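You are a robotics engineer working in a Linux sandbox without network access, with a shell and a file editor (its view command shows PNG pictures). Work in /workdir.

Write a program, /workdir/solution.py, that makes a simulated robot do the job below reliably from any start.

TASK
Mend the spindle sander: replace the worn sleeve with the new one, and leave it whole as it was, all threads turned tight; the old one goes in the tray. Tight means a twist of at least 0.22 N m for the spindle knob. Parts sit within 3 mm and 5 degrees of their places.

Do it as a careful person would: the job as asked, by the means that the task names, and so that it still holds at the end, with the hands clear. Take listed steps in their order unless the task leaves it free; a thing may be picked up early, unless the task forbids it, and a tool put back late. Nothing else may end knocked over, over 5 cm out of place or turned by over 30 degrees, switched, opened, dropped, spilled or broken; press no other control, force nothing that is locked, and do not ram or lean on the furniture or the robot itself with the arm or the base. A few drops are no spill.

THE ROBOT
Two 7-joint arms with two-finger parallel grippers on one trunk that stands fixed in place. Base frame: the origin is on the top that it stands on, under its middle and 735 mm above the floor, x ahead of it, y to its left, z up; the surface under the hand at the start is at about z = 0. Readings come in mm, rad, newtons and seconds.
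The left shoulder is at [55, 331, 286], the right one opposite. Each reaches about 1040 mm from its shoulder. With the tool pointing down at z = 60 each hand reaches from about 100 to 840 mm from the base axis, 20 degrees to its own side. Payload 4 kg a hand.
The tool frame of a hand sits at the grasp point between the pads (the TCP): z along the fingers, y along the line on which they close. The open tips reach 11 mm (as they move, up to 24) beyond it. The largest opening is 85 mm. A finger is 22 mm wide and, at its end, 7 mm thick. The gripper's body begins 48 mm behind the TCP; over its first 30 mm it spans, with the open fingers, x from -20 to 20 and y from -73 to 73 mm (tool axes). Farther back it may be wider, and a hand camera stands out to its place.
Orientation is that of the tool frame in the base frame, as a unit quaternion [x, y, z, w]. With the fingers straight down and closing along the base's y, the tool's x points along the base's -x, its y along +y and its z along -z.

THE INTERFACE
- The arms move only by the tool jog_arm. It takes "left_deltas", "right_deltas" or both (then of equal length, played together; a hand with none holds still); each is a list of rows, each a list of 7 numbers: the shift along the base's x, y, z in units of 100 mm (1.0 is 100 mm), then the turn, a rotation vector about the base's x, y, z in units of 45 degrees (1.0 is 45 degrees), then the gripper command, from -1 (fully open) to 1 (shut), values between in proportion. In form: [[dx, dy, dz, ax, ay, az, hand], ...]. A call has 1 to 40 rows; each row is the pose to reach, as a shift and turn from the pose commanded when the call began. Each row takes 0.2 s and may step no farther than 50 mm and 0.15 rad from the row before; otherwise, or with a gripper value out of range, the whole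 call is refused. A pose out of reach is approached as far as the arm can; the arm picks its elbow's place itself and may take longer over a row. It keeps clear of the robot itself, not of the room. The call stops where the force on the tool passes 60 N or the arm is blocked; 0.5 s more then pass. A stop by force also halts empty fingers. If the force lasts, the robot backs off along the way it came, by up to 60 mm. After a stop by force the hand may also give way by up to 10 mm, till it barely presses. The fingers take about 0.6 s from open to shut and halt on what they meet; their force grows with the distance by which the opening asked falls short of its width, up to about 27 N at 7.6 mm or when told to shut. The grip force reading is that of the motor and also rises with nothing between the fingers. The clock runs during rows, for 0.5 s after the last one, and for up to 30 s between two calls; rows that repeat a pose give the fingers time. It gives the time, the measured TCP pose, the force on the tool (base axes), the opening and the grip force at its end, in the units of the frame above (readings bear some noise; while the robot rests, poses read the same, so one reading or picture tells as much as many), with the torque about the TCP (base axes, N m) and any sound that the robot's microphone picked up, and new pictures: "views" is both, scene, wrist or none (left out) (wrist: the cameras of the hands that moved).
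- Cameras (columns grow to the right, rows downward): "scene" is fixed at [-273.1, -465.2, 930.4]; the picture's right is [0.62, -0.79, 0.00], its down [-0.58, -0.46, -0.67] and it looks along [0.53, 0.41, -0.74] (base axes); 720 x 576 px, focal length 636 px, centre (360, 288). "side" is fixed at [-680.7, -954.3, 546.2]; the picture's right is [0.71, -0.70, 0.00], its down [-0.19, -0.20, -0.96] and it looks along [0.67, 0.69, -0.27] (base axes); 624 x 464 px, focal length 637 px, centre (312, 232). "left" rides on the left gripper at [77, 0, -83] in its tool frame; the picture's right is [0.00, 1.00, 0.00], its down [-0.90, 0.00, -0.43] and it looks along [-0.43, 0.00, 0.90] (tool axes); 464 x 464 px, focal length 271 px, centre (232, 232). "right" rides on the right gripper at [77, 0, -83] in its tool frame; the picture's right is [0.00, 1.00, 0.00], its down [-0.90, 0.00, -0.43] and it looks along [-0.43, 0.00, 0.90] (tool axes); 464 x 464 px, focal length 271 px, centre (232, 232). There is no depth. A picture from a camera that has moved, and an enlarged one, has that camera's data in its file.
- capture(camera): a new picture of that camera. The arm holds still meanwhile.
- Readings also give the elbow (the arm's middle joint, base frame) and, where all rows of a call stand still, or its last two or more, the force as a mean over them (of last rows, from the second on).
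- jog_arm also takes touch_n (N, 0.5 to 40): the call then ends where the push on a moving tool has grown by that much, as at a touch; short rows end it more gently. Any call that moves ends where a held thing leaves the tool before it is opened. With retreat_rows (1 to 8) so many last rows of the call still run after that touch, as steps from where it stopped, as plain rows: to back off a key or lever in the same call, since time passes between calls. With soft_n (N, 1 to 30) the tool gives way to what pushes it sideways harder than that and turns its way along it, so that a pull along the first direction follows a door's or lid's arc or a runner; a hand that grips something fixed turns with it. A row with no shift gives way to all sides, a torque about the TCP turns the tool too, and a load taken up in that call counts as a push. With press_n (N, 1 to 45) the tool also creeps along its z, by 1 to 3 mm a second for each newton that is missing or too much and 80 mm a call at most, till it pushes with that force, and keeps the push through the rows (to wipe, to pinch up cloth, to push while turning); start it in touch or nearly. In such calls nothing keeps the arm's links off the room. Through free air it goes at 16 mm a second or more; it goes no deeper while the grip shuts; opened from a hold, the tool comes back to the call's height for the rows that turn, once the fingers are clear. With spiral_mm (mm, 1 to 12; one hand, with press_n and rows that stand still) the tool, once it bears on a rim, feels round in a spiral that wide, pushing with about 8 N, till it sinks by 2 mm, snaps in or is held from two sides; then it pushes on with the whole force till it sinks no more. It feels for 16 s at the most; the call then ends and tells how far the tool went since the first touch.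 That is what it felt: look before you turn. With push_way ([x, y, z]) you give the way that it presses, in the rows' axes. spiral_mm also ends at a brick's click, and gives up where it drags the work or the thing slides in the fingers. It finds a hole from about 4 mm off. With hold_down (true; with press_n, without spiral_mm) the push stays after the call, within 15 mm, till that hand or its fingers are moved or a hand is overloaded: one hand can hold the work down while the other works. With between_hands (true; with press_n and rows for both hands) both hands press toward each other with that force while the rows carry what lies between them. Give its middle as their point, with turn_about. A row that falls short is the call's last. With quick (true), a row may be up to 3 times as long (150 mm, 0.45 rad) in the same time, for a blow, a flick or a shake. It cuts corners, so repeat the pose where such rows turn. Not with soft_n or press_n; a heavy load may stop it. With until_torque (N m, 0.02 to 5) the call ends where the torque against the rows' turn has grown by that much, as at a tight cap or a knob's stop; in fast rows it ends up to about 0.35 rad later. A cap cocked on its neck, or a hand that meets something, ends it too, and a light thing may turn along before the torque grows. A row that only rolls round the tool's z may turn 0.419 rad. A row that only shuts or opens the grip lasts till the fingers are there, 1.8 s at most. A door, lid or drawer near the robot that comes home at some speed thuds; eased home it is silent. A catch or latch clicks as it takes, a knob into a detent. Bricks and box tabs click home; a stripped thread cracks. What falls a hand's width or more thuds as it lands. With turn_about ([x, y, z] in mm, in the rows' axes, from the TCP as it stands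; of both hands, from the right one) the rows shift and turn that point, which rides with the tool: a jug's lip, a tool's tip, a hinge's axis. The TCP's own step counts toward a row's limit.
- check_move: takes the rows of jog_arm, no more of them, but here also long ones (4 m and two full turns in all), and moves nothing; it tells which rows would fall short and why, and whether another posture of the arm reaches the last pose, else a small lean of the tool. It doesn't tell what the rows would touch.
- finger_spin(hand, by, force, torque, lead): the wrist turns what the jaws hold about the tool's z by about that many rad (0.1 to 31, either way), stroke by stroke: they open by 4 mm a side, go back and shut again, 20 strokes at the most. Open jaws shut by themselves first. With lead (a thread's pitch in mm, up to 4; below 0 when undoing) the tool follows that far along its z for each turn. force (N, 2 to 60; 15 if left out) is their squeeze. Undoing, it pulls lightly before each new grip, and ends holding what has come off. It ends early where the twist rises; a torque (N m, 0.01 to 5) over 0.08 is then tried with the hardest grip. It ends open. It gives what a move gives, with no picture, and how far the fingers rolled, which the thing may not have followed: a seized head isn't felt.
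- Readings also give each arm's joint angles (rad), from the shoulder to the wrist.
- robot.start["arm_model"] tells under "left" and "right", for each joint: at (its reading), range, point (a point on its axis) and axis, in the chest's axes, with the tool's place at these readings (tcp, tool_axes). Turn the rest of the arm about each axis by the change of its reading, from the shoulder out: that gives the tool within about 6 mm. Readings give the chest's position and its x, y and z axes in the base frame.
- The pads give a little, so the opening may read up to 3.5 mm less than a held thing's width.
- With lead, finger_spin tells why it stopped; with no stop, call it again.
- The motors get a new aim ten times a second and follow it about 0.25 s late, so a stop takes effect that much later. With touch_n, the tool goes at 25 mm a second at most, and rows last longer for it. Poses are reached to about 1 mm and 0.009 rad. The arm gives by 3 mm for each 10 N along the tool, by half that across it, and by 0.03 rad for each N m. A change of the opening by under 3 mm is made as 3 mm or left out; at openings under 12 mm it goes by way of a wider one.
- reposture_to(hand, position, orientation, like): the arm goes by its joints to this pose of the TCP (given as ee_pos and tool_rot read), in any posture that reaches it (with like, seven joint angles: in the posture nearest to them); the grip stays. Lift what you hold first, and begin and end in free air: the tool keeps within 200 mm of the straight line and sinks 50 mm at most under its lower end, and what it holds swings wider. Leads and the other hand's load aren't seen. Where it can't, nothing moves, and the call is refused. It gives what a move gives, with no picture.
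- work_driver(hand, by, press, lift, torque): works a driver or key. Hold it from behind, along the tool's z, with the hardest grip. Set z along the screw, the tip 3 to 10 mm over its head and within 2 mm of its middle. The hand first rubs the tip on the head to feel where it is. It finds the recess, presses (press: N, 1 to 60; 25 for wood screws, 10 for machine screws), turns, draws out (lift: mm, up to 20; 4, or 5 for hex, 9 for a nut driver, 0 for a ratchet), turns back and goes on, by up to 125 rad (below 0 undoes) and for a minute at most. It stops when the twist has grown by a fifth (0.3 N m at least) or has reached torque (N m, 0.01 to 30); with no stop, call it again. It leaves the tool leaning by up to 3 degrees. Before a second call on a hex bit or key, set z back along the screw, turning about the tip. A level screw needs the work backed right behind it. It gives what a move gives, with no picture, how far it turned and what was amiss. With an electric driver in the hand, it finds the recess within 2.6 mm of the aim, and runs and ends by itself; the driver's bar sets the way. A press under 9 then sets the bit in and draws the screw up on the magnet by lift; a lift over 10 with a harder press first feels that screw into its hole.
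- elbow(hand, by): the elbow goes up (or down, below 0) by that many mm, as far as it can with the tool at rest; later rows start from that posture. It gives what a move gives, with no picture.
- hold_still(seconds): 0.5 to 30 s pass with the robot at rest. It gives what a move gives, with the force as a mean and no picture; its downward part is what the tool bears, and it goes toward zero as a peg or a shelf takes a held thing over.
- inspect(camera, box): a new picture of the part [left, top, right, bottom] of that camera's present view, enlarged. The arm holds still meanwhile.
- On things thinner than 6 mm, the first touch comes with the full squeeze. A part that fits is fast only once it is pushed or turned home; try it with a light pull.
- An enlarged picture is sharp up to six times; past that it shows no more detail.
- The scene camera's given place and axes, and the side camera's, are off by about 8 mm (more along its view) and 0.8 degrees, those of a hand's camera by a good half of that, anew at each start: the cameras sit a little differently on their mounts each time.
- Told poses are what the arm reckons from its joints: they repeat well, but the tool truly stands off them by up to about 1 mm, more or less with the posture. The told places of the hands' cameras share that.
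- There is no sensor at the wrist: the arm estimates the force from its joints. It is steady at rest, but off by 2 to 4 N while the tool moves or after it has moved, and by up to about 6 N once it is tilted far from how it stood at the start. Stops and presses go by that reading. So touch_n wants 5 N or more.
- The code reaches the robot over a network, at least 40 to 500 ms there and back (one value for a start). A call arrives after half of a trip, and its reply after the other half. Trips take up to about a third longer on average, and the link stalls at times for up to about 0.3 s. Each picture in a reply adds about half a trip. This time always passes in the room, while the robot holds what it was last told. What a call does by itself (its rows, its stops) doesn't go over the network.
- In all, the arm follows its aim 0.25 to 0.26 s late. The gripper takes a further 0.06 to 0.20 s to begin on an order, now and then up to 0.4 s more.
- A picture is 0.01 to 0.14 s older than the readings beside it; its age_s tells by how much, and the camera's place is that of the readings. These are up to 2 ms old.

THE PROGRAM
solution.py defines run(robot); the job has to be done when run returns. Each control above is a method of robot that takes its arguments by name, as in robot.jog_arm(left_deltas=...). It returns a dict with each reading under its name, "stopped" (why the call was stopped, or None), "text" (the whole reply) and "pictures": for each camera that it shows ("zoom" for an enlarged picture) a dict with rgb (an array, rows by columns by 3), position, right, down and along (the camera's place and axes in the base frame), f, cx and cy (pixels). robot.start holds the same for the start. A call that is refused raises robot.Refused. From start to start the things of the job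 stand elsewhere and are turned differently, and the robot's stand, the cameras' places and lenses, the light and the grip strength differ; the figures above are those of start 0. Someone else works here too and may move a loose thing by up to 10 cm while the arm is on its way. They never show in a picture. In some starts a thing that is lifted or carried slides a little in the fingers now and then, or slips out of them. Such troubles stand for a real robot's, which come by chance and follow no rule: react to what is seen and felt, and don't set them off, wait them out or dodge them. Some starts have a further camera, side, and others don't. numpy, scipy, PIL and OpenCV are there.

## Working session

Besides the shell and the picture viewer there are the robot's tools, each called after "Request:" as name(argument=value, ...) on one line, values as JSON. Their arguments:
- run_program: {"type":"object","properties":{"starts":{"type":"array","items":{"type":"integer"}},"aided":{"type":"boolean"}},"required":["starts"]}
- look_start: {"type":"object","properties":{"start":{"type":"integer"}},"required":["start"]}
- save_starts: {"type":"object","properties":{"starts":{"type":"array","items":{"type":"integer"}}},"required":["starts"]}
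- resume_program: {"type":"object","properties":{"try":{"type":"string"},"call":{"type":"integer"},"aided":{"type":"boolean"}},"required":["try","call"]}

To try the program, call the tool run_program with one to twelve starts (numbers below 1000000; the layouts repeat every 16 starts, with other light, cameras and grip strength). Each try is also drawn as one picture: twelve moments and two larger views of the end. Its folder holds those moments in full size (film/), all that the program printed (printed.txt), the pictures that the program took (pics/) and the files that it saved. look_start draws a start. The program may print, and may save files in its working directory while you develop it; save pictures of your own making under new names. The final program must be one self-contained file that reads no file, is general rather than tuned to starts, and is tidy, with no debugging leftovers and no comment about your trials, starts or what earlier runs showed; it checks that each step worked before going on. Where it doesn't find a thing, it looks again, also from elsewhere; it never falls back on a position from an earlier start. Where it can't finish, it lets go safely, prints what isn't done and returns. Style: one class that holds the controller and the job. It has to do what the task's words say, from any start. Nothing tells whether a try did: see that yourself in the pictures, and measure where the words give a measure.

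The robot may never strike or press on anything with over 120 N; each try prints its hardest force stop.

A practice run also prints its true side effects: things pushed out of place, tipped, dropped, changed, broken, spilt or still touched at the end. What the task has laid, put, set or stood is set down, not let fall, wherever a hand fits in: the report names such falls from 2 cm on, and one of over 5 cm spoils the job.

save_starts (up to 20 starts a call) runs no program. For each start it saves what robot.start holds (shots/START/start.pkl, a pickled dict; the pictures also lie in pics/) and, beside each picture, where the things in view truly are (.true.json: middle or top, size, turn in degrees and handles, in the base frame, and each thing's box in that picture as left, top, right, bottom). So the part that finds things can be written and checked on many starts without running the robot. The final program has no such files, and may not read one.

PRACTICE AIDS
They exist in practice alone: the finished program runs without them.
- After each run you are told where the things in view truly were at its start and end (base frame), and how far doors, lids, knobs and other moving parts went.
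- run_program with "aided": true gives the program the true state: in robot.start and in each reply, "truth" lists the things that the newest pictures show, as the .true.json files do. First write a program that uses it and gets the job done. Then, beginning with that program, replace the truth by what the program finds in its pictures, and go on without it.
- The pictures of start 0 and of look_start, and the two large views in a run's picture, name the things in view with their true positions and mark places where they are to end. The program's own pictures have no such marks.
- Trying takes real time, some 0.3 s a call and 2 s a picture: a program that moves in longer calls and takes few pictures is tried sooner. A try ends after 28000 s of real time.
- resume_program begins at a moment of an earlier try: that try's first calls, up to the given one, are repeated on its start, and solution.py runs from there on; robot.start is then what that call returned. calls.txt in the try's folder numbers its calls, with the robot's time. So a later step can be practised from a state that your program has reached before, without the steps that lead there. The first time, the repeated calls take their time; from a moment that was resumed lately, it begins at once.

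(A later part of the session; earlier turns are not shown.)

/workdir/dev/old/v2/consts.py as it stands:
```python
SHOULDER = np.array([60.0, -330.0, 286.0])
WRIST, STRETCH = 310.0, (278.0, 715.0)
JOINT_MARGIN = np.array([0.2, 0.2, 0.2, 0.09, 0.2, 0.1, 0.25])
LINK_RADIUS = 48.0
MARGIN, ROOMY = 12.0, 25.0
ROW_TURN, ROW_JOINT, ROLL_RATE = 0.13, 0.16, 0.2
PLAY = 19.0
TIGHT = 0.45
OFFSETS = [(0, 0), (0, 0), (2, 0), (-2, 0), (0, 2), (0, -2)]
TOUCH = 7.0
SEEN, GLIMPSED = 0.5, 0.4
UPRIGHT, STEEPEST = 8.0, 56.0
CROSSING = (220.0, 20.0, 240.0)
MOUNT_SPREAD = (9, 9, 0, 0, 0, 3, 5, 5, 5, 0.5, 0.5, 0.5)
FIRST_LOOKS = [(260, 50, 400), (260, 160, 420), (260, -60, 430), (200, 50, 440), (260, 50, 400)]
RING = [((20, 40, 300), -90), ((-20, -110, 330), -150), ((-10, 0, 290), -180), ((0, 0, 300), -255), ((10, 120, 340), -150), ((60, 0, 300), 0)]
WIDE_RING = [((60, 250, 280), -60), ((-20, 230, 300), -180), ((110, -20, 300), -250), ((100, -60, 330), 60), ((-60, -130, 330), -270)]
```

```bash
cd /workdir; cat dev/geo.py dev/shapes.py dev/consts.py
```

```text
import contextlib
import itertools

import cv2
import numpy as np
from scipy.spatial.transform import Rotation

UP = np.array([0.0, 0.0, 1.0])
DOWN = np.diag([-1.0, 1.0, -1.0])


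def rotation(vector):
    return cv2.Rodrigues(np.asarray(vector, float))[0]


def turn_between(a, b):
    """The rotation vector that takes the orientation of pose a to that of pose b."""
    return Rotation.from_matrix(b[..., :3, :3] @ a[..., :3, :3].swapaxes(-1, -2)).as_rotvec()


def frame(origin=(0, 0, 0), yaw=0.0, axes=np.eye(3)):
    pose = np.eye(4)
    pose[:3, :3] = rotation(UP * np.radians(yaw)) @ axes
    pose[:3, 3] = origin
    return pose


def mapped(pose, points):
    """The points, moved by the pose or by each of a stack of poses."""
    return np.asarray(points, float) @ pose[..., :3, :3].swapaxes(-1, -2) + (pose[:, None] if pose.ndim > 2 else pose)[..., :3, 3]


def local(pose, points):
    return (np.asarray(points, float) - pose[:3, 3]) @ pose[:3, :3]


def shifted(pose, shift):
    return frame(shift) @ pose


def turned(pose, vector, pivot):
    return frame(pivot, axes=rotation(vector)) @ frame(-np.asarray(pivot, float)) @ pose


def line(start, end):
    """Poses in short steps on the straight way from start to end."""
    shift, turn = (end - start)[:3, 3], turn_between(start, end)
    count = int(max(np.linalg.norm(shift) / ROW_SHIFT, np.linalg.norm(turn) / ROW_TURN)) + 1
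    return [shifted(turned(start, turn * share, start[:3, 3]), shift * share) for share in np.arange(1, count + 1) / count]


def heading(pose):
    return np.degrees(np.arctan2(pose[1, 0], pose[0, 0]))


def tilt(pose):
    return np.degrees(np.arccos(np.clip(pose[2, 2], -1, 1)))


def circle(radius, corners=40, lobe=0.0, centre=(0, 0), arc=(0, 360)):
    angle = np.radians(np.linspace(*arc, corners, endpoint=arc[1] - arc[0] < 360))
    return np.c_[np.cos(angle), np.sin(angle)] * (radius + lobe * np.cos(5 * angle))[:, None] + centre


def rectangle(x0, x1, y0, y1):
    return np.array([[x0, y0], [x1, y0], [x1, y1], [x0, y1]], float)


def block(x0, x1, y0, y1, z0, z1):
    """A solid is (round, pose, half sizes): a box, or a cylinder along its z."""
    low, high = np.array([x0, y0, z0], float), np.array([x1, y1, z1], float)
    return False, frame((low + high) / 2), np.abs(high - low) / 2


def rod(radius, start, end):
    start, end = np.array(start, float), np.array(end, float)
    length = np.linalg.norm(end - start)
    z = (end - start) / length
    x = np.cross(z, np.eye(3)[np.argmin(np.abs(z))])
    x /= np.linalg.norm(x)
    return True, frame((start + end) / 2, axes=np.c_[x, np.cross(z, x), z]), np.array([radius, radius, length / 2])


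def post(radius, z0, z1, x=0.0, y=0.0):
    return rod(radius, (x, y, z0), (x, y, z1))


def placed(pose, solids):
    return [(is_round, pose @ own, half) for is_round, own, half in solids]


def distance(solid, points):
    is_round, pose, half = solid
    p = np.abs(local(pose, points))
    gap = np.stack([np.hypot(p[..., 0], p[..., 1]), p[..., 2]], -1) - half[1:] if is_round else p - half
    return np.linalg.norm(np.maximum(gap, 0), axis=-1) + np.minimum(gap.max(-1), 0)


def gaps(clouds, solids, most=25.0):
    """For each cloud of points its least distance from the solids, up to most."""
    gap, middle = np.full(len(clouds), most), clouds.mean(1)
    spread = np.linalg.norm(clouds - middle[:, None], axis=-1).max(1)
    for solid in solids:
        near = distance(solid, middle) - spread < gap
        if near.any():
            gap[near] = np.minimum(gap[near], distance(solid, clouds[near]).min(1))
    return gap


def hidden(solids, points, eye, grow=0.0):
    """Which of the points lie behind any of the solids, seen from the eye."""
    is_round, poses, half = (np.array(part) for part in zip(*solids))
    half = half[:, None] + grow
    start = (eye - poses[:, None, :3, 3]) @ poses[:, :3, :3]
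    ray = (points - eye) @ poses[:, :3, :3] + 1e-9
    a, b = (-half - start) / ray, (half - start) / ray
    enter, leave = np.minimum(a, b).max(-1), np.maximum(a, b).min(-1)
    square = (ray[..., :2] ** 2).sum(-1)
    middle = -(ray * start)[..., :2].sum(-1) / square
    root = np.sqrt(np.maximum(middle ** 2 - ((start[..., :2] ** 2).sum(-1) - half[..., 0] ** 2) / square, 0))
    root[~is_round] = np.inf
    enter, leave = np.maximum(enter, middle - root), np.minimum(leave, middle + root)
    return ((enter < leave) & (enter < 0.98) & (leave > 0)).any(0)


def skin(solids, step):
    """Points that cover the surface of the solids."""
    points = []
    for is_round, pose, half in solids:
        grid = np.stack(np.meshgrid(*[np.linspace(-1, 1, int(2 * h / step) + 2) for h in half]), -1).reshape(-1, 3)
        grid = grid[np.abs(grid).max(1) > 0.999]
        if is_round:
            grid[:, :2] *= (np.abs(grid[:, :2]).max(1) / (np.hypot(*grid[:, :2].T) + 1e-9))[:, None]
        points.append(mapped(pose, grid * half))
    return np.vstack(points)


def edges(outline, z0, z1, step=3.0, hole=False):
    """Samples on the edges of an upright prism; a row is point, tangent and the normals of the two faces."""
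    corner = np.c_[outline, np.zeros(len(outline))]
    side = np.roll(corner, -1, 0) - corner
    length = np.linalg.norm(side, axis=1)
    along = side / length[:, None]
    normal = np.cross(along, UP) * (-1 if hole else 1)
    rows = []
    for i in range(len(corner)):
        count = max(1, round(length[i] / step))
        for share in (np.arange(count) + 0.5) / count:
            point = corner[i] + share * side[i]
            rows.append([point + UP * z1, along[i], UP, normal[i]])
            rows.append([point + UP * z0, along[i], -UP, normal[i]])
        count = 0 if hole else int((z1 - z0) / step)
        for share in (np.arange(count) + 0.5) / max(count, 1):
            rows.append([corner[i] + UP * (z0 + share * (z1 - z0)), UP, normal[i - 1], normal[i]])
    return np.array(rows)


def carried(pose, rows):
    """Edge samples, moved by the pose."""
    rows = rows @ pose[:3, :3].T
    rows[:, 0] += pose[:3, 3]
    return rows


def lattice(*ranges):
    return np.stack(np.meshgrid(*ranges, indexing="ij"), -1).reshape(-1, len(ranges)).astype(float)


def project(view, camera, points):
    p = local(camera, points)
    return p[..., :2] / np.maximum(p[..., 2:], 1.0) * view["f"] + view["centre"]


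def in_picture(view, pixels):
    return ((pixels > 4) & (pixels < np.array(view["image"].shape[1::-1]) - 5)).all(-1)


def trace(view, camera, rows):
    """Where the edge samples lie in the picture, and there the directions along the edge and out of the thing."""
    pixels = project(view, camera, rows[:, 0])
    along = project(view, camera, rows[:, 0] + 0.1 * rows[:, 1]) - pixels
    along /= np.linalg.norm(along, axis=1, keepdims=True) + 1e-9
    across = along[:, ::-1] * (-1, 1)
    outward = project(view, camera, rows[:, 0] + 0.1 * (rows[:, 2] + rows[:, 3])) - pixels
    return pixels, along, across * np.copysign(1, (outward * across).sum(1, keepdims=True))


def sample(image, pixels):
    flat = pixels.reshape(-1, 2).astype(np.float32)
    count = len(flat)
    grid = np.resize(flat, (count // 500 + 1, 500, 2))
    values = cv2.remap(image, grid, None, cv2.INTER_LINEAR, borderMode=cv2.BORDER_REPLICATE)
    return values.reshape(-1, *image.shape[2:])[:count].reshape(*pixels.shape[:-1], *image.shape[2:])


def nearest_edges(view, pixels, along, across, reach):
    """The picture's best edge within reach across each pixel, and whether there is one."""
    steps = np.arange(-reach - 1, reach + 1.1, 0.5)
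    line = pixels[:, None] + steps[:, None] * across[:, None]
    profile = sum(sample(view["image"], line + side * along[:, None]) for side in (-1, 0, 1)) / 3
    slope, steps = np.linalg.norm(profile[:, 2:] - profile[:, :-2], axis=-1), steps[1:-1]
    best = np.argmax((slope * np.exp(-0.5 * (steps / reach) ** 2))[:, 1:-1], axis=1) + 1
    before, peak, after = (slope[np.arange(len(best)), best + side] for side in (-1, 0, 1))
    offset = steps[best] + np.clip(0.25 * (before - after) / np.minimum(before - 2 * peak + after, -1e-6), -0.5, 0.5)
    return pixels + across * offset[:, None], (peak > FAINT_EDGE) & (peak >= np.maximum(before, after))


def ring(radius, bore, height):
    return {"solids": [post(radius, 0, height)], "radius": radius, "height": height, "size": max(2 * radius, height), "period": 0,
            "edges": np.vstack([edges(circle(radius), 0, height), edges(circle(bore, 24), 0, height, hole=True)])}


def hand_solids(opening):
    """The gripper in its tool frame; the first seven solids are those that its camera can see."""
    half, tip = opening / 2, tip_reach(opening)
    fingers = [block(-x, x, side * (half + y0), side * (half + y1), tip - z0, tip - z1) for side in (-1, 1)
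               for x, y0, y1, z0, z1 in ((11, 0, 7, 38, 0), (11, 7, 13, 38, 5), (19, 1, 33, 66, 38))]
    return fingers + [block(-19, 19, -72, 72, -98, -48), post(39, -200, -92), block(-56, -30, -19, 19, -116, -74),
                      block(58, 98, -14, 14, -122, -76), block(36, 84, -46, 46, -162, -136)]


def tip_reach(opening):
    return 24 - 57 * (1 - np.sqrt(1 - ((opening / 2 - 6) / 57) ** 2))


# Each thing has its own frame, with z up from its foot. The sander's is on the bench under the spindle,
# with x toward the guard's pins. "grip" is the TCP's height over the foot and the width between the pads.
PLATE, PLATE_TOP, DRUM_TOP, SPINDLE_TOP, PIN_TOP, PINS, TRAY_FLOOR = 104.5, 32.0, 112.0, 144.0, 52.0, 64.0, 6.0
BENCH = (-228.0, 256.0, -620.0, 520.0)
PITCH = 1.5
BOARD = frame((-96, 0, 0), axes=rotation((0, -np.radians(59), 0)))
ROOF = np.vstack([[[6.2, -25], [6.2, 25]], circle(20, 6, centre=(-70, 5), arc=(90, 180)), circle(20, 6, centre=(-70, -5), arc=(180, 270))])
THINGS = {
    "sander": {
        "solids": [block(-PLATE, PLATE, -PLATE, PLATE, 0, PLATE_TOP), block(*BENCH, -60, 0), post(18.5, PLATE_TOP, DRUM_TOP),
                   post(6, DRUM_TOP, SPINDLE_TOP), post(26, PLATE_TOP, 36), block(PINS - 3, PINS + 3, -15, 15, 0, PIN_TOP),
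                   block(BENCH[1], 600, -2000, 2000, -60, 2000)],
        "edges": edges(rectangle(-PLATE, PLATE, -PLATE, PLATE), PLATE_TOP - 1, PLATE_TOP, 5)[::2]},
    "guard": {
        "solids": [block(-66, 6, -25, 25, 134, 137), block(-5, 5, -25, 25, 28, 134), block(-26, 26, -25, 25, 0, 28),
                   post(25, 134, 137, x=-65)],
        "edges": np.vstack([edges(ROOF, 134, 137), edges(rectangle(-5, 5, -25, 25), 28, 134, 5),
                            edges(rectangle(-26, 26, -25, 25), 0, 28, 5)]),
        "grip": (118, 50), "seat": (PINS, 0, PLATE_TOP), "entry": PIN_TOP, "radius": 36, "height": 137, "size": 137, "period": 360},
    "knob": {
        "solids": [post(20, 14, 26), post(11, 0, 14)],
        "edges": np.vstack([edges(circle(17.75, 60, lobe=2.9), 14.3, 25.7), edges(circle(11, 24), 0, 14)]),
        "grip": (31, 39), "seat": (0, 0, 134), "entry": SPINDLE_TOP - 1, "radius": 20, "height": 26, "size": 40, "period": 72},
    "collar": {**ring(12.8, 6.6, 14.2), "grip": (25.3, 26), "seat": (0, 0, 120), "entry": SPINDLE_TOP},
    "washer": {**ring(23, 6.6, 8.3), "grip": (22.7, 46), "seat": (0, 0, 112), "entry": SPINDLE_TOP},
    "worn sleeve": {**ring(21.2, 19, 74.2), "grip": (69, 41), "seat": (0, 0, 36), "entry": DRUM_TOP - 2},
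    "new sleeve": {**ring(21.2, 19, 74.2), "grip": (69, 41), "seat": (0, 0, 36), "entry": DRUM_TOP - 2},
    "tray": {
        "solids": [block(-75, 75, -60, 60, 0, TRAY_FLOOR), block(-75, -69, -60, 60, 0, 35), block(69, 75, -60, 60, 0, 35),
                   block(-75, 75, -60, -54, 0, 35), block(-75, 75, 54, 60, 0, 35)],
        "edges": np.vstack([edges(rectangle(-75, 75, -60, 60), 0, 35, 6),
                            edges(rectangle(-69, 69, -54, 54), TRAY_FLOOR, 35, 6, hole=True)]),
        "height": 35, "size": 150, "period": 180},
    "leaflet": {
        "solids": placed(BOARD, [block(0, 309, -210, 210, -12, 0)]) + [block(-10, 96, -210, 210, 0, 130)],
        "edges": carried(BOARD, edges(rectangle(0, 309, -210, 210), -1, 0, 10)[::2]),
        "height": 265, "size": 420, "period": 360},
}
WHOLE = {"solids": THINGS["sander"]["solids"] + placed(frame(THINGS["guard"]["seat"]), THINGS["guard"]["solids"]) + [post(23, 36, 160)],
         "edges": np.vstack([THINGS["sander"]["edges"], carried(frame(THINGS["guard"]["seat"]), THINGS["guard"]["edges"])])}

# A colour is a range of log(red / green), log(blue / green) and log(green).
STEEL = ((-0.08, -0.22, -1.1), (0.11, 0.05, 0.2))
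YELLOW = ((0.08, -4.0, -1.6), (0.45, -0.56, 0.2))
COLOURS = {"guard": YELLOW, "collar": YELLOW, "washer": STEEL, "leaflet": STEEL,
           "knob": ((-0.1, -0.25, -5.0), (0.14, 0.1, -0.95)), "new sleeve": ((0.45, -0.9, -4.0), (4.0, 0.15, 0.2)),
           "worn sleeve": ((0.04, -0.4, -1.5), (0.17, -0.17, -0.5)), "tray": ((0.05, -0.45, -0.7), (0.17, -0.2, 0.2))}
COLOUR_FRINGE = np.array([0.06, 0.08, 0.25], np.float32)
FAINT_EDGE, CLEAR_EDGE = 0.018, 0.1

# How a thing can come to rest: turns about its own z, then about its y, in degrees. The first is upright.
RESTS = {"guard": [(0, 0), (0, -64.5), (0, 90), (0, 100.4), (90, 90), (-90, 90), (0, 180)],
         "knob": [(0, 0), (0, 180), (18, 54.5), (54, 54.5), (18, 90), (54, 90)],
         "collar": [(0, 0), (0, 90)], "worn sleeve": [(0, 0), (0, 90)], "new sleeve": [(0, 0), (0, 90)]}
# How far from upright a thing may be let go and still rocks back onto its foot, in degrees.
ROCKS_BACK = {"guard": 10, "knob": 16, "collar": 30, "washer": 20, "new sleeve": 15, "worn sleeve": 15}
STAND = [post(54, 0, 50, x=10), post(45, 50, 100, x=10), block(-125, 72, -30, 30, 88, 122),
         rod(22, (-15, 0, 115), (-175, 0, 900)), post(52, 0, 340, 60, 330), post(52, 0, 340, 60, -330)]
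# Where else the pads may take a thing: the width, the heading of the line on which they close (None for any), the points.
SITES = {"guard": [(50, 90, [(0, 0, 55), (0, 0, 85)]), (10, 0, [(0, y, z) for y in (-10, 10) for z in (55, 80)])],
         "knob": [(39, None, [(0, 0, 19)])], "collar": [(26, None, [(0, 0, 7)])], "washer": [(46, None, [(0, 0, 6.5)])],
         "worn sleeve": [(41, None, [(0, 0, 37)])], "new sleeve": [(41, None, [(0, 0, 17), (0, 0, 57)])]}
SHOULDER = np.array([60.0, -330.0, 286.0])
HOME, SWIVEL = np.array([1.1, 0.3, 0, 1.4, 0, 1.4, 0]), np.array([0.7, 0, 1, 0, 0, 0, 0])
PARKED = (-1.0, 0.04, 0, 1.36, 0, 1.74)
LEVERS = np.array([550, 600, 400, 500, 330, 330, 100])
JOINT_MARGIN = np.array([0.2, 0.2, 0.2, 0.09, 0.2, 0.1, 0.25])
LINK_RADIUS = 48.0
MARGIN, ROOMY = 12.0, 25.0
ROW_SHIFT, ROW_TURN, ROLL_RATE = 12.0, 0.13, 0.2
PLAY = 19.0
TIGHT = 0.45
OFFSETS = [(0, 0), (0, 0), (2, 0), (-2, 0), (0, 2), (0, -2)]
TOUCH = 7.0
SEEN, GLIMPSED = 0.5, 0.4
UPRIGHT, STEEPEST = 8.0, 50.0
OVERHEAD = 240.0
MOUNT_SPREAD = (9, 9, 0, 0, 0, 3, 5, 5, 5, 0.5, 0.5, 0.5)
FIRST_LOOKS = [(260, 50, 400), (220, 90, 440), (260, -60, 430), (200, 20, 440), (260, 50, 400)]
RING = [((20, 40, 300), -90), ((-20, -110, 330), -150), ((-10, 0, 290), -180), ((0, 0, 300), -255), ((10, 120, 340), -150), ((60, 0, 300), 0)]
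WIDE_RING = [((60, 250, 280), -60), ((-20, 230, 300), -180), ((110, -20, 300), -250), ((100, -60, 330), 60), ((-60, -130, 330), -270)]
```

```bash
cd /workdir; cat dev/motion.py
```

```text
class SanderMender:
    """Changes the sanding sleeve with the right hand, guided by that hand's camera.

    A step that goes amiss but can be tried again raises InterruptedError; one that can't, RuntimeError.
    """

    def __init__(self, robot):
        self.robot = robot
        self.reading = robot.start
        self.aim, self.opening = self.tool(), 85.0
        camera = robot.start["pictures"]["right"]
        axes = np.c_[camera["right"], camera["down"], camera["along"]]
        self.mount = np.linalg.inv(self.tool()) @ frame(camera["position"], axes=Rotation.from_matrix(axes).as_matrix())
        self.place, self.last_seen, self.unseen = {}, {}, []
        self.fitted = {"guard", "knob", "collar", "washer", "worn sleeve"}
        self.held = self.in_hand = self.sighted = self.span = None
        self.random = np.random.default_rng(0)

    # ------------------------------------------------------------------ the arms and the room round them

    def tool(self, hand="right"):
        return frame(self.reading[hand + "_ee_pos"], axes=Rotation.from_quat(self.reading[hand + "_tool_rot"]).as_matrix())

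    def angles(self, hand="right"):
        return np.array(self.reading[hand + "_joint angles"], float)

    def kinematics(self, postures, hand="right"):
        """For each set of joint angles: the tool's pose, and each joint's point and axis."""
        model = self.robot.start["arm_model"][hand]
        points, axes = np.array(model["point"])[..., None], np.array(model["axis"])[..., None]
        turns = np.subtract(postures, model["at"])[..., None, None] * axes
        links = np.tile(np.eye(4), (len(postures), 7, 1, 1))
        links[..., :3, :3] = Rotation.from_rotvec(turns.reshape(-1, 3)).as_matrix().reshape(-1, 7, 3, 3)
        links[..., :3, 3:] = points - links[..., :3, :3] @ points
        chain = frame(self.robot.start["chest position"], axes=np.transpose(self.robot.start["chest axes"]))
        for joint in range(7):
            chain = links[:, joint] = chain @ links[:, joint]
        return (chain @ frame(model["tcp"], axes=np.transpose(model["tool_axes"])),
                (links[..., :3, :3] @ points + links[..., :3, 3:])[..., 0], (links[..., :3, :3] @ axes)[..., 0])

    def solve(self, goals, postures, hand="right", free=(1, 1, 0, 1, 1, 1, 1)):
        """Turns the free joints from the postures till the tool is at the goals. Returns the new postures and
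        how far (rad) each keeps within the joints' ranges; that is negative, too, for a goal that isn't reached."""
        for _ in range(14):
            poses, points, axes = self.kinematics(postures, hand)
            miss = np.c_[(goals - poses)[:, :3, 3] / 1000, turn_between(poses, goals)]
            reached = np.abs(miss).max(1) < 0.001
            if reached.all():
                break
            slopes = np.dstack([np.cross(axes, poses[:, None, :3, 3] - points) / 1000, axes]) * np.reshape(free, (7, 1))
            step = (slopes @ np.linalg.solve(slopes.transpose(0, 2, 1) @ slopes + 1e-4 * np.eye(6), miss[..., None]))[..., 0]
            postures = postures + step / np.maximum(2 * np.abs(step[:, :6]).max(1, keepdims=True), 1)
        low, high = np.transpose(self.robot.start["arm_model"][hand]["range"])
        postures = (postures + np.pi) % (2 * np.pi) - np.pi
        return postures, np.where(reached, (np.minimum(postures - low, high - postures) - JOINT_MARGIN).min(1), -1)

    def obstacles(self, hand="right", skip=()):
        other = "left" if hand == "right" else "right"
        points = self.kinematics([self.angles(other)], other)[1][0]
        solids = STAND + [rod(60, points[a], points[b]) for a, b in ((0, 1), (1, 3), (3, 5), (5, 6))]
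        solids += placed(self.tool(other), [block(-60, 100, -75, 75, -170, 24)])
        for name, pose in self.place.items():
            if name not in skip:
                solids += placed(pose, THINGS[name]["solids"])
        return solids

    def hand_points(self, opening=None, load=True):
        """Points on an empty hand with that opening or, with none, on the right hand as it is."""
        solids = hand_solids(opening or (self.span + 2 if self.held else self.opening))
        if self.held and load and not opening:
            solids += placed(self.in_hand, THINGS[self.held]["solids"])
        return skin(solids, 16)

    def arm_gaps(self, joints, solids):
        links = [np.linspace(joints[:, a], joints[:, b], 8, axis=1) for a, b in ((2, 3), (3, 5), (5, 6))]
        return gaps(np.hstack(links), solids, ROOMY + LINK_RADIUS) - LINK_RADIUS

    def prospects(self, goals, stops, opening=None, skip=()):
        """For tool poses, each to be entered from a stop before it: a cost that grows as the room for hand and arm
        shrinks and is endless where there is none, and the best posture at the stop."""
        points, solids = self.hand_points(opening, load=False), self.obstacles(skip=skip) + self.unseen
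        costs, postures, fit = np.full(len(goals), np.inf), np.tile(HOME, (len(goals), 1)), np.arange(len(goals))
        for rise, share in ((3, 0), (25, 0), (3, 0.35), (3, 0.7)):
            poses = goals[fit] + share * (stops[fit] - goals[fit])
            fit = fit[gaps(mapped(poses, points) + rise * UP, solids) > 2.5]
        fit = fit[gaps(mapped(stops[fit], self.hand_points(opening)), self.obstacles() + self.unseen) > 3]
        for swivel in (0, 0.4, -0.4, 0.8, -0.8):
            todo = fit[costs[fit] > 30 * abs(swivel)]
            if len(todo):
                there, slack = self.solve(goals[todo], np.tile(HOME + swivel * SWIVEL, (len(todo), 1)))
                before, slack_before = self.solve(stops[todo], there)
                room = np.minimum(*(self.arm_gaps(self.kinematics(angles)[1], solids) for angles in (there, before)))
                slack = np.minimum(slack, slack_before)
                cost = 30 * abs(swivel) + 100 * np.maximum(0.2 - slack, 0) + ROOMY - room + 3 * np.abs(there[:, 6])
                better = (slack > 0) & (room > 5) & (np.abs(before - there).max(1) < 0.8) & (there[:, 5] > 0.3) & (cost < costs[todo])
                costs[todo[better]], postures[todo[better]] = cost[better], before[better]
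        fit = costs < np.inf
        costs[fit] += sum(2 * (ROOMY - gaps(mapped(goals[fit], points) + rise * UP, solids)) for rise in (10, 20))
        return costs, postures

    def route(self, goal, hand="right"):
        """The postures at the corners of a clear way to the goal's posture, or None. Two trees of ways grow from
        the two ends till they meet: first upward, over the top of things, and then at random."""
        points, solids = self.hand_points(85 if hand == "left" else None), self.obstacles(hand) + self.unseen
        ends = np.array([self.solve(self.tool(hand)[None], self.angles(hand)[None], hand, np.ones(7))[0][0], goal])
        low, high = np.transpose(self.robot.start["arm_model"][hand]["range"]) + (JOINT_MARGIN, -JOINT_MARGIN)

        def room(postures):
            poses, joints, _ = self.kinematics(postures, hand)
            return np.minimum(gaps(mapped(poses, points), solids), self.arm_gaps(joints, solids))

        def advance(start, end):
            steps = np.linspace(start, end, int(np.abs(end - start) @ LEVERS / 25) + 2)
            needed = np.minimum((room_at_ends + np.abs(steps[:, None] - ends) @ LEVERS / 50).min(1), MARGIN)
            return steps[int(np.cumprod(room(steps[1:]) > needed[1:]).sum())]

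        def grow(tree, target):
            branch = min(tree, key=lambda branch: np.abs(branch[-1] - target) @ LEVERS)
            tree.append(branch + [advance(branch[-1], target)])
            return tree[-1][-1]

        def targets():
            poses = self.kinematics(ends, hand)[0]
            yield 0, goal
            for spread, height, side in itertools.product((0, 25, 25, 50, 50), (0, 15, 35, 60, 90, 130, 180), (0, 1)):
                shift = (*self.random.normal(0, spread, 2), poses[:, 2, 3].max() + height - poses[side, 2, 3])
                lifted, slack = self.solve(shifted(poses[side], shift)[None], ends[[side]], hand)
                if slack[0] > 0:
                    yield side, lifted[0]
            for count in range(300):
                near = trees[count % 2][self.random.integers(len(trees[count % 2]))][-1]
                yield count % 2, np.clip(near + self.random.normal(0, 0.08 * (1 + count % 5), 7), low, high)

        room_at_ends, trees = room(ends) - 1.5, [[[end]] for end in ends]
        for side, target in targets():
            tip = grow(trees[side], target)
            if np.array_equal(grow(trees[1 - side], tip), tip):
                corners, path = trees[0][-1] + trees[1][-1][-2::-1], [ends[0]]
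                while len(corners) > 1:
                    clear = (i for i in range(len(corners) - 1, 1, -1) if np.array_equal(advance(corners[0], corners[i]), corners[i]))
                    corners = corners[next(clear, 1):]
                    path.append(corners[0])
                return path
        return None

    # ------------------------------------------------------------------ moving

    def check_grip(self):
        if self.held and (self.reading["right_width"] < self.span / 2 or "left the tool" in self.reading["text"]):
            name, self.held = self.held, None
            self.last_seen[name] = (self.tool() @ self.in_hand)[:3, 3]
            raise InterruptedError(f"the {name} left the fingers")

    def swing(self, path, hand="right"):
        """Takes the arm through the postures, in steps so short that it keeps to the straight way between them."""
        for start, end in itertools.pairwise(path):
            steps = np.linspace(start, end, int(np.abs(end - start)[:6].max() / 0.5) + 2)[1:]
            for posture, pose in zip(steps, self.kinematics(steps, hand)[0]):
                self.reading = self.robot.reposture_to(hand=hand, position=pose[:3, 3].tolist(), like=posture.tolist(),
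                                                       orientation=Rotation.from_matrix(pose[:3, :3]).as_quat().tolist())
                self.aim = self.tool()
                self.check_grip()
                if self.reading["stopped"] or np.linalg.norm((self.tool(hand) - pose)[:3, 3]) > 8:
                    raise InterruptedError("the arm was stopped on its way")

    def travel(self, options, opening=None, skip=(), lead_in=lambda goal: np.zeros(3)):
        """Goes for the best of the (cost, tool pose) options that the hand can reach and returns it, or None.
        lead_in gives the shift from that pose to the place before it at which the hand stops."""
        if not options:
            return None
        costs, goals = (np.array(part) for part in zip(*options))
        extra, postures = self.prospects(goals, np.array([shifted(goal, lead_in(goal)) for goal in goals]), opening, skip)
        costs = costs + extra + 3 * np.abs(postures - self.angles()).max(1)
        for best in np.argsort(costs)[:min(np.isfinite(costs).sum(), 4)]:
            if opening and opening < self.opening:
                self.set_opening(opening)
            path = self.route(postures[best])
            if path is not None:
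                self.swing(path)
                if opening and opening > self.opening:
                    self.set_opening(opening)
                return goals[best]
        return None

    def rows(self, path):
        """As many of the poses as one call can take, as its rows."""
        rows, last, before = [], np.zeros(3), self.aim
        for pose in path[:40]:
            turn = turn_between(self.aim, pose)
            turn = min(turn, turn * (1 - 2 * np.pi / max(np.linalg.norm(turn), 1e-6)), key=lambda t: np.linalg.norm(t - last))
            if rows and np.linalg.norm(turn - last) > np.linalg.norm(turn_between(before, pose)) + 0.01:
                break
            rows.append(np.r_[(pose - self.aim)[:3, 3] / 100, turn / (np.pi / 4), max(1 - 2 * self.opening / 85, -1)].tolist())
            last, before = turn, pose
        return rows

    def play(self, path, bound=False, **options):
        """Moves the tool along the path and tells whether it was stopped. Bound is a hand that bears on something."""
        stopped = False
        while path and not stopped:
            rows = self.rows(path)
            self.reading = self.robot.jog_arm(right_deltas=rows, **options)
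            stopped = bool(self.reading["stopped"]) or "out of reach" in self.reading["text"]
            self.aim = path[len(rows) - 1] if bound and not stopped else self.tool()
            path = path[len(rows):]
        self.check_grip()
        return stopped

    def set_opening(self, opening, bound=False):
        self.opening = opening
        self.play([self.aim] * 2, bound=bound)

    def nudge(self, goal):
        self.play(line(self.aim, goal) + [goal])

    def rise(self, height):
        self.play(line(self.aim, shifted(self.aim, UP * height)))

    def withdraw(self, height):
        """Takes the hand up, straight or back along its fingers, as far as that way is clear."""
        points, solids, paths = self.hand_points(), self.obstacles(), []
        for way in (UP, -self.aim[:3, 2]):
            poses = np.array([self.aim] + line(self.aim, shifted(self.aim, way * height / max(way[2], 0.7))))
            room = gaps(mapped(poses, points), solids)
            clear = (room > min(room[0] - 2, 2)) & (self.solve(poses, np.tile(self.angles(), (len(poses), 1)))[1] > -0.06)
            paths.append(list(poses[1:][np.cumprod(clear[1:]) > 0]))
        self.play(max(paths, key=lambda path: path[-1][2, 3] // 10 if path else -np.inf))

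    def sink(self, goal, careful=(), way=UP, touch=TOUCH):
        """Feels its way in to the goal, slowly near the careful heights. Tells whether it touched."""
        left, path = (self.aim - goal)[:3, 3] @ way, []
        while left > 0:
            left = max(left - (2 if any(-5 < goal[2, 3] + left - mark < 9 for mark in careful) else 5), 0)
            path.append(shifted(goal, way * left))
        return self.play(path or [goal], touch_n=touch)
```

```bash
cd /workdir; cat dev/job.py
```

```text
    # ------------------------------------------------------------------ taking

    def seat(self, name):
        return self.place["sander"] @ frame(THINGS[name]["seat"])

    def grasps(self, name, pose):
        """The (cost, tool pose) of the usual ways to take a standing thing."""
        yaws = {"guard": [0], "knob": range(0, 360, 36)}.get(name, range(0, 360, 15))
        options = [(abs(lean), pose @ frame(UP * THINGS[name]["grip"][0], yaw, DOWN @ rotation((0, np.radians(lean), 0))))
                   for lean in ((0, 15, -15, 28, -28) if "sleeve" in name else (0,)) for yaw in yaws]
        if name != "worn sleeve":
            return options
        outward = (self.locate("tray")[:3, 3] - SHOULDER) * (1, 1, 0)
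        wanted = np.clip((np.linalg.norm(outward) - 500) / 310, 0, 0.48) * outward / np.linalg.norm(outward)
        return [(200 * np.linalg.norm(tool[:2, 2] - wanted[:2]), tool) for _, tool in options]

    def holds(self, name, pose):
        """The ways to take a thing that lies or is hard to get at, as (width, [(cost, tool pose), ...]) for each
        width between the pads. The cheapest are those that let the hand stand it up with the least lean."""
        thing, body = THINGS[name], placed(pose, THINGS[name]["solids"])
        level = 90 + np.degrees(np.arctan2(pose[2, 1], pose[2, 0]))
        around = np.arange(0, 180, 30) if abs(pose[2, 2]) > 0.96 else np.array([0, 22, -22])
        for width, across, sites in SITES[name]:
            yaws = level + around if across is None else np.array([across])
            closings = [y for y in ((pose @ frame(yaw=yaw))[:3, 0] for yaw in np.r_[yaws, yaws + 180]) if abs(y[2]) < 0.5]
            shut, apart = (skin(hand_solids(opening)[:7], 6) for opening in (width, width + PLAY))
            options = []
            for y, lean, site in itertools.product(closings, range(-54, 55, 9), mapped(pose, sites)):
                z = rotation(y * np.radians(lean)) @ (y * y[2] - UP) / np.sqrt(1 - y[2] ** 2)
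                tool = frame(site, axes=np.c_[np.cross(y, z), y, z])
                depth = max((mapped(tool, shut)[:, 2].min() - self.support(site[None])[0] - 1.5) / z[2], 5)
                tool = shifted(tool, -depth * z)
                if depth < tip_reach(width) - 1 and gaps(mapped(tool, apart)[None], body)[0] > 4:
                    after = np.degrees(np.arccos(np.clip(-z @ pose[:3, 2] if thing["period"] else abs(z @ pose[:3, 2]), -1, 1)))
                    after -= ROCKS_BACK[name]
                    cost = 0 if name == "worn sleeve" else max(abs(lean), after + 8) + 150 * (after > STEEPEST)
                    options.append((cost + abs(lean) / 4 + 60 * abs(y[2]) + depth / 2 + (site - pose[:3, 3]) @ z / 4, tool))
            yield width, options

    def hover_over(self, name):
        """Brings the open hand before the thing. Returns the grasp, the way back from it, and whether it is the usual one."""
        thing, pose = THINGS[name], self.locate(name)
        top = max(mapped(pose, thing["edges"][:, 0])[:, 2].max(), (SPINDLE_TOP - 5) * (name in self.fitted))
        usual = [(thing["grip"][1], self.grasps(name, pose))] if tilt(pose) < UPRIGHT else []
        for count, (width, options) in enumerate(itertools.chain(usual, self.holds(name, pose) if name not in self.fitted else [])):
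            def lead_in(grasp):
                return UP * (top + 50 - grasp[2, 3]) if count < len(usual) else -60 * grasp[:3, 2]

            grasp = self.travel(options, width + PLAY, [name], lead_in)
            if grasp is not None:
                self.span = width
                return grasp, lead_in(grasp), count < len(usual)
        raise InterruptedError(f"the hand has no way to the {name}")

    def reach_for(self, name):
        """Brings the open fingers round the thing. Tells whether that is its usual grasp."""
        for _ in range(6):
            grasp, way, usual = self.hover_over(name)
            before = self.place[name]
            if self.confirm(name) > 8:
                continue
            turn = (heading(self.place[name] @ np.linalg.inv(before)) + 18) % 36 - 18
            grasp = shifted(turned(grasp, UP * np.radians(turn), before[:3, 3]), (self.place[name] - before)[:3, 3])
            self.nudge(shifted(grasp, way))
            if not self.sink(grasp, way=way / np.linalg.norm(way)) and self.confirm(name, GLIMPSED) < 4:
                return usual
            self.nudge(shifted(grasp, way))
        raise InterruptedError(f"the fingers didn't get round the {name}")

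    def close_on(self, name):
        self.set_opening(0, bound=True)
        if abs(self.reading["right_width"] - self.span) > 4:
            self.set_opening(self.span + PLAY, bound=True)
            raise InterruptedError(f"the fingers didn't close on the {name}")

    def pick_up(self, name):
        """Takes the thing as it stands or lies, and lifts it clear. Tells whether it is in its usual grasp."""
        usual = self.reach_for(name)
        fitted = name in self.fitted
        if fitted and name == "knob":
            self.unscrew()
        else:
            self.close_on(name)
        pose = self.place.pop(name)
        if THINGS[name]["period"] == 0 and pose[:3, 2] @ self.aim[:3, 2] > 0:
            pose = pose @ frame(UP * THINGS[name]["height"], axes=DOWN)
        self.held, self.in_hand, self.sighted = name, np.linalg.inv(self.tool()) @ pose, None
        self.in_hand[1, 3] -= mapped(self.in_hand, UP * THINGS[name]["height"] / 2)[1]
        self.fitted.discard(name)
        self.gauge()
        self.rise((PIN_TOP if name == "guard" else SPINDLE_TOP) + 15 - pose[2, 3] if fitted else 25)
        return usual

    def take(self, name):
        """Takes the thing; one that lies or is hard to get at is first stood up in the open, unless it goes to the tray."""
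        for _ in range(5):
            if self.pick_up(name) or name == "worn sleeve":
                return
            self.stand_up(name)
        raise InterruptedError(f"the {name} can't be stood up")

    # ------------------------------------------------------------------ putting

    def carry_over(self, options, hover):
        """Brings the held thing over the first of the (cost, pose) places that the hand can serve, and returns that."""
        self.gauge()
        grip = np.linalg.inv(self.in_hand)
        goal = self.travel([(cost, pose @ grip) for cost, pose in options], lead_in=lambda _: UP * hover)
        if goal is None:
            raise InterruptedError(f"there is no way for the {self.held}")
        return goal @ self.in_hand

    def lower_onto(self, target, entry=None, touch=TOUCH):
        """Lowers the held thing toward the target pose until it touches. Tells how far above it that was."""
        self.gauge()
        goal = target @ np.linalg.inv(self.in_hand)
        self.nudge(shifted(goal, UP * (self.aim[2, 3] - goal[2, 3])))
        careful = [goal[2, 3]] + ([] if entry is None else [goal[2, 3] + entry - target[2, 3]])
        self.sink(shifted(goal, -8 * UP), careful, touch=touch)
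        return self.tool()[2, 3] - goal[2, 3]

    def let_go(self, target):
        """Leaves the held thing at the target, and tells how far from there it is seen afterwards."""
        name, self.held = self.held, None
        self.place[name] = target
        self.set_opening(self.span + PLAY, bound=True)
        top = max(mapped(target, THINGS[name]["edges"][:, 0])[:, 2].max(), SPINDLE_TOP * (name in self.fitted))
        self.withdraw(top + 50 - self.aim[2, 3])
        return self.confirm(name)

    def support(self, points):
        """The height of what lies under these points; till the sander is found, that of its plate."""
        if "sander" not in self.place:
            return np.full(len(points), PLATE_TOP)
        height = np.where(np.abs(local(self.place["sander"], points)[..., :2]).max(-1) < PLATE, PLATE_TOP, 0.0)
        if "tray" in self.place:
            inside = (np.abs(local(self.place["tray"], points)[..., :2]) < (69, 54)).all(-1)
            height = np.where(inside, TRAY_FLOOR, height)
        return height

    def free_spots(self, radius, on_plate=False, farthest=260):
        """The (cost, point) of the places with that much room round them; those in the open and near the spindle are cheap."""
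        sander = self.place["sander"]
        grid = lattice(np.arange(-135, 200, 15), np.arange(-255, farthest, 15), [0])
        inset = PLATE - np.abs(grid[:, :2]).max(1)
        spots = mapped(sander, grid[(on_plate & (inset > radius + 12)) | (inset < -radius - 16)])
        spots[:, 2] = self.support(spots)
        solids = self.obstacles(skip=["sander"]) + placed(sander, THINGS["sander"]["solids"][2:])
        low, high = (np.min([distance(solid, spots + height * UP) for solid in solids for height in heights], 0)
                     for heights in ((20, 70, 110), (230,)))
        costs = 0.2 * np.linalg.norm((spots - sander[:3, 3])[:, :2], axis=1) + 2 * np.maximum(45 + radius - low, 0)
        costs += 0.6 * np.maximum(140 - high, 0) + np.maximum(300 - np.linalg.norm((spots - SHOULDER)[:, :2], axis=1), 0)
        return list(zip(costs[low > radius + 12], spots[low > radius + 12]))

    def waiting_places(self, name):
        """The (cost, pose) of places where the thing can wait out of the way."""
        guard, options = name == "guard", []
        busy = [self.place[other][:3, 3] for other in ["new sleeve", "tray"] + ["sander"] * guard if other in self.place]
        for cost, spot in self.free_spots(THINGS[name]["radius"], name in ("knob", "collar")):
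            for yaw in (0, -45, -90, -135) if guard else [0]:
                pose = frame(spot, heading(self.place["sander"]) + yaw)
                ends = mapped(pose, [(0, 0, 0), (-66 * guard, 0, 0)])
                near = np.array([np.linalg.norm((ends - point)[:, :2], axis=1).min() for point in busy])
                options.append((cost + np.maximum((175 if guard else 115) - near, 0).sum(), pose))
        options = sorted(options, key=lambda option: option[0])
        return options[:300] if guard else self.any_way_round(options[:40], 45)

    @staticmethod
    def any_way_round(options, step):
        return [(cost, turned(pose, UP * np.radians(yaw), pose[:3, 3])) for cost, pose in options for yaw in range(0, 360, step)]

    def set_down(self, options):
        name, target = self.held, self.carry_over(options, 25)
        if abs(self.lower_onto(target)) > 5:
            raise InterruptedError(f"the {name} didn't come to rest")
        if tilt(target) < ROCKS_BACK[name] + 1:
            target = frame((*target[:2, 3], self.support(target[None, :3, 3])[0]), heading(target))
        self.let_go(target)

    def set_aside(self, name):
        self.set_down(self.waiting_places(name))

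    def grounded(self, axes):
        """The pose of the held thing, so turned, with its middle over the origin and it or the fingers just down."""
        pose = frame(axes=axes)
        points = mapped(pose, THINGS[self.held]["edges"][:, 0])
        fingers = mapped(pose @ np.linalg.inv(self.in_hand), self.hand_points(load=False))
        return shifted(pose, -np.r_[(points.min(0) + points.max(0))[:2] / 2, min(points[:, 2].min(), fingers[:, 2].min() - 1)])

    def stand_up(self, name):
        """Sets the held thing down in the open: upright, or nearly so, or else so that it can be stood up next."""
        grip, lying = np.linalg.inv(self.in_hand), (self.tool() @ self.in_hand)[:3, :3]
        lean, pivot = 180 - tilt(grip), np.cross(grip[:3, 2], -UP)
        nearly = rotation(pivot / (np.linalg.norm(pivot) + 1e-9) * np.radians(min(ROCKS_BACK[name], lean)))
        halfway = [rotation(self.aim[:3, 1] * np.radians(way * (tilt(lying) - 90))) @ lying for way in (1, -1)]
        spots = sorted(self.free_spots(THINGS[name]["size"] / 2, name != "guard", farthest=420), key=lambda spot: spot[0])
        places = self.any_way_round([(cost / 3, frame(spot)) for cost, spot in spots[::len(spots) // 45 + 1]], 30)
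        for axes in [np.eye(3), nearly] + [axes for axes in halfway if tilt(lying) > 120 > tilt(axes)] + [lying]:
            if 180 - tilt(axes @ grip[:3, :3]) < STEEPEST + 1:
                rest = self.grounded(axes)
                goals = np.array([place @ rest @ grip for _, place in places])
                served = np.isfinite(self.prospects(goals, shifted(goals, 25 * UP))[0])
                options = self.handy(name, rest, list(itertools.compress(places, served)))
                if options:
                    return self.set_down(options)
        raise InterruptedError(f"there is no place to stand the {name} up")

    def handy(self, name, rest, places):
        """The (cost, pose) of the thing, resting so, at those of the (cost, place) where the hand can take it again."""
        if tilt(rest) < ROCKS_BACK[name] + 1:
            width, ways = THINGS[name]["grip"][1], self.grasps(name, frame(yaw=heading(rest)))[:24:6]
        else:
            width, ways = min(self.holds(name, rest), key=lambda hold: min((cost for cost, _ in hold[1]), default=np.inf))
            ways = sorted(ways, key=lambda way: way[0])[:8]
        costs = np.full(len(places), np.inf)
        for cost, tool in ways if places else ():
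            goals = np.array([place @ tool for _, place in places])
            stops = np.array([goal @ frame(-60 * UP) for goal in goals])
            costs = np.minimum(costs, cost + self.prospects(goals, stops, width + PLAY)[0])
        return [(own + cost, place @ rest) for (own, place), cost in zip(places, costs) if cost < np.inf]

    def in_tray(self, name):
        middle = local(self.locate("tray"), mapped(self.locate(name), UP * THINGS[name]["height"] / 2))
        return bool((np.abs(middle) < (50, 36, TRAY_FLOOR + 42)).all())

    def put_in_tray(self, name):
        axes = (self.tool() @ self.in_hand)[:3, :3]
        standing = tilt(axes) < 30
        rest = frame() if standing else self.grounded(axes)
        for _ in range(4):
            tray = self.locate("tray")
            spots = lattice((-34, 0, 34), (-20, 0, 20), [TRAY_FLOOR]) * (1 if standing else (0.3, 0.3, 1))
            options = [(np.linalg.norm(mapped(tray, spot) - SHOULDER) / 10 + np.hypot(*spot[:2]) / 4, tray @ frame(spot)) for spot in spots]
            target = self.carry_over([(cost, pose @ rest) for cost, pose in self.any_way_round(options, 15)], 50)
            if self.confirm("tray") < 6:
                if abs(self.lower_onto(target, entry=35)) < 4:
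                    self.let_go(target)
                    if self.in_tray(name):
                        return
                    break
                self.rise(50)
        raise InterruptedError("the worn sleeve didn't come to rest in the tray")

    def fit(self, name):
        """Puts the held thing on the spindle or, the guard, on its pins. Where it sticks, it is lifted off and tried
        a little turned, and then a little to the sides."""
        seat, entry = self.seat(name), THINGS[name]["entry"]
        options = [(0, seat)] if name == "guard" else self.any_way_round([(0, seat)], 15)
        target = self.carry_over(options, (PIN_TOP if name == "guard" else SPINDLE_TOP) + 15 - seat[2, 3])
        for miss in [(0, 0)] * 2 * ("sleeve" in name) + OFFSETS:
            short = self.lower_onto(shifted(target, (*miss, 0)), entry)
            for _ in range(3):
                if 2.5 < short < entry - 8 - seat[2, 3]:
                    short = self.lower_onto(shifted(target, (*miss, 0)), touch=2 * TOUCH)
            if abs(short) < 2.5:
                self.fitted.add(name)
                if self.let_go(target) < 3 or np.linalg.norm((self.locate(name) - seat)[:3, 3]) < 3:
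                    return
                break
            self.rise(max(entry + 7 - seat[2, 3] - short, 7))
            if name != "guard":
                target = target @ frame(yaw=-13 * np.sign(self.reading["right_joint angles"][6]))
        raise InterruptedError(f"the {name} didn't go on")

    # ------------------------------------------------------------------ the knob

    def turn_path(self, start, degrees, rate, lead=0.0):
        """Poses that turn the tool round the spindle, rising by lead for each turn to the left."""
        upright = start[2, 2] < -0.99998
        count = int(np.radians(abs(degrees)) / (rate if upright else min(rate, ROW_TURN))) + 1
        return [shifted(turned(start, UP * np.radians(angle), self.place["sander"][:3, 3]), UP * lead * angle / 360)
                for angle in degrees * np.arange(count + 1) / count]

    def free_turn(self, way):
        """How far the wrist can roll that way from here, in whole steps of the knob's lobes."""
        solids, posture, degrees = self.obstacles(), self.angles()[None], 0
        least = min(15, self.arm_gaps(self.kinematics(posture)[1], solids)[0] - 3)
        for pose in self.turn_path(self.aim, way * 288, np.radians(18.5))[1:]:
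            posture, slack = self.solve(pose[None], posture, free=np.ones(7))
            if slack[0] < 0 or self.arm_gaps(self.kinematics(posture)[1], solids)[0] < least:
                break
            degrees = way * (heading(pose) - heading(self.aim)) % 360
        return way * 36 * int((degrees + 1) // 36)

    def feel_axis(self):
        """The gripped knob pulls the hand to the spindle along the line of the pads; that corrects the sander's place."""
        across = self.aim[:3, 1] * (1, 1, 0)
        shift = 0.4 * np.clip((self.tool() - self.aim)[:3, 3] @ across, -2, 2) * across
        for name in ("sander", *self.fitted):
            self.place[name] = shifted(self.place[name], shift)

    def regrip(self, way):
        """Opens, rolls back against the way of the work (with none, to mid range) and takes the knob anew."""
        if self.opening == 0:
            self.set_opening(self.span + PLAY, bound=True)
        knob, yaw = self.place["knob"], heading(self.aim[:3, :3] @ DOWN)
        start = frame(knob[:3, 3] + UP * THINGS["knob"]["grip"][0], yaw - (yaw - heading(knob) + 18) % 36 + 18, DOWN)
        self.play(line(self.aim, start), bound=True)
        back = self.free_turn(-way) if way else 36 * round((self.free_turn(1) + self.free_turn(-1)) / 72)
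        path = self.turn_path(start, back, ROLL_RATE)
        if self.play(path + path[-1:], bound=True):
            raise InterruptedError("the wrist was stopped")
        self.close_on("knob")
        self.feel_axis()

    def stroke(self, way, rate=ROLL_RATE, **options):
        """Turns the gripped knob as far as the wrist goes. Tells whether it was stopped."""
        start, degrees = self.aim, self.free_turn(way)
        stopped = self.play(self.turn_path(start, degrees, rate, PITCH), bound=True, **options)
        if stopped:
            degrees = way * ((way * (heading(self.tool()) - heading(start)) + 20) % 360 - 20)
        self.place["knob"] = shifted(self.place["knob"], UP * PITCH * degrees / 360) @ frame(yaw=degrees)
        return stopped

    def on_thread(self):
        """Tries the gripped knob with a light pull."""
        start, height = self.aim, self.tool()[2, 3]
        self.play([shifted(start, 5 * UP)] * 3, bound=True)
        if self.tool()[2, 3] - height > 2.8:
            self.place["knob"] = shifted(self.place["knob"], UP * (self.tool()[2, 3] - height))
            return False
        self.play([start] * 2, bound=True)
        return True

    def unscrew(self):
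        for _ in range(14):
            self.regrip(1)
            if self.stroke(1):
                raise InterruptedError("the knob was stopped")
            if not self.on_thread():
                return
            self.feel_axis()
        raise RuntimeError("the knob doesn't come off")

    def screw_on(self, name):
        top = shifted(self.seat(name), UP * (THINGS[name]["entry"] - self.seat(name)[2, 3]))
        grip = np.linalg.inv(self.in_hand)
        options = [(abs(heading((pose @ grip)[:3, :3] @ DOWN)), pose) for _, pose in self.any_way_round([(0, top)], 15)]
        for miss in OFFSETS:
            target = self.carry_over(options, 16)
            if abs(self.lower_onto(shifted(target, (*miss, 0)))) < 2.5:
                self.place[name] = target
                try:
                    self.play([shifted(self.aim, -1.5 * UP)], bound=True)
                    self.stroke(-1)
                    self.play([shifted(self.aim, 1.5 * UP)], bound=True)
                    caught = self.on_thread()
                finally:
                    pose = self.place.pop(name)
                if caught:
                    self.held, self.place[name] = None, pose
                    self.fitted.add(name)
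                    return self.run_down()
            self.rise(12)
        raise InterruptedError("the knob didn't take the thread")

    def run_down(self):
        """Turns the knob down its thread to the collar, and tight."""
        seat_height = self.seat("knob")[2, 3]
        for _ in range(16):
            left = self.place["knob"][2, 3] - seat_height
            self.regrip(-1)
            stopped = self.stroke(-1, ROLL_RATE / 2 if left < 2 else ROLL_RATE, until_torque=0.3)
            if stopped and self.place["knob"][2, 3] - seat_height < 1.2:
                break
        else:
            raise RuntimeError("the knob doesn't run down to its seat")
        self.regrip(0)
        stops = 0
        for _ in range(8):
            self.reading = self.robot.finger_spin(hand="right", by=1.2, force=20, lead=PITCH, torque=TIGHT)
            self.aim, self.opening = self.tool(), self.reading["right_width"]
            stops = stops + 1 if "torque asked" in (self.reading["stopped"] or "") else 0
            if stops == 2:
                self.place["knob"] = self.seat("knob")
                return self.rise(45)
        raise RuntimeError("the knob doesn't come tight")

    # ------------------------------------------------------------------ the job

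    def park_left(self):
        if np.abs(self.angles("left")[:6] - PARKED).max() > 0.3:
            self.swing(self.route(np.r_[PARKED, np.clip(self.angles("left")[6], -2.7, 2.7)], "left") or [], "left")

    def move(self, name, put):
        """Takes the thing and puts it somewhere, beginning anew when that goes amiss."""
        for _ in range(7):
            try:
                if self.held != name:
                    if name == "worn sleeve" and self.in_tray(name):
                        return
                    self.take(name)
                return put(name)
            except (InterruptedError, self.robot.Refused) as error:
                trouble = error
            with contextlib.suppress(InterruptedError):
                self.back_off()
        raise RuntimeError(trouble)

    def back_off(self):
        if not self.held and self.span:
            self.set_opening(self.span + PLAY)
        self.withdraw(45)

    def give_up(self):
        """Sets down what the hand holds and takes the hand clear."""
        with contextlib.suppress(InterruptedError):
            if self.held:
                self.stand_up(self.held)
        with contextlib.suppress(InterruptedError):
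            if self.held:
                self.sink(shifted(self.aim, -UP * self.aim[2, 3]))
        self.held = None
        self.back_off()

    def run(self):
        steps = [(f"take the {name} off", name, self.set_aside) for name in ("guard", "knob", "collar", "washer")]
        steps += [("put the worn sleeve in the tray", "worn sleeve", self.put_in_tray)]
        steps += [(f"put the {name} on", name, self.screw_on if name == "knob" else self.fit)
                  for name in ("new sleeve", "washer", "collar", "knob", "guard")]
        try:
            self.survey()
            while steps:
                self.move(*steps[0][1:])
                steps.pop(0)
        except (RuntimeError, InterruptedError, self.robot.Refused) as error:
            print(f"Stopped, because {error}. Not done: {'; '.join(step[0] for step in steps)}.")
            self.give_up()
        self.withdraw(80)


def run(robot):
    SanderMender(robot).run()
```

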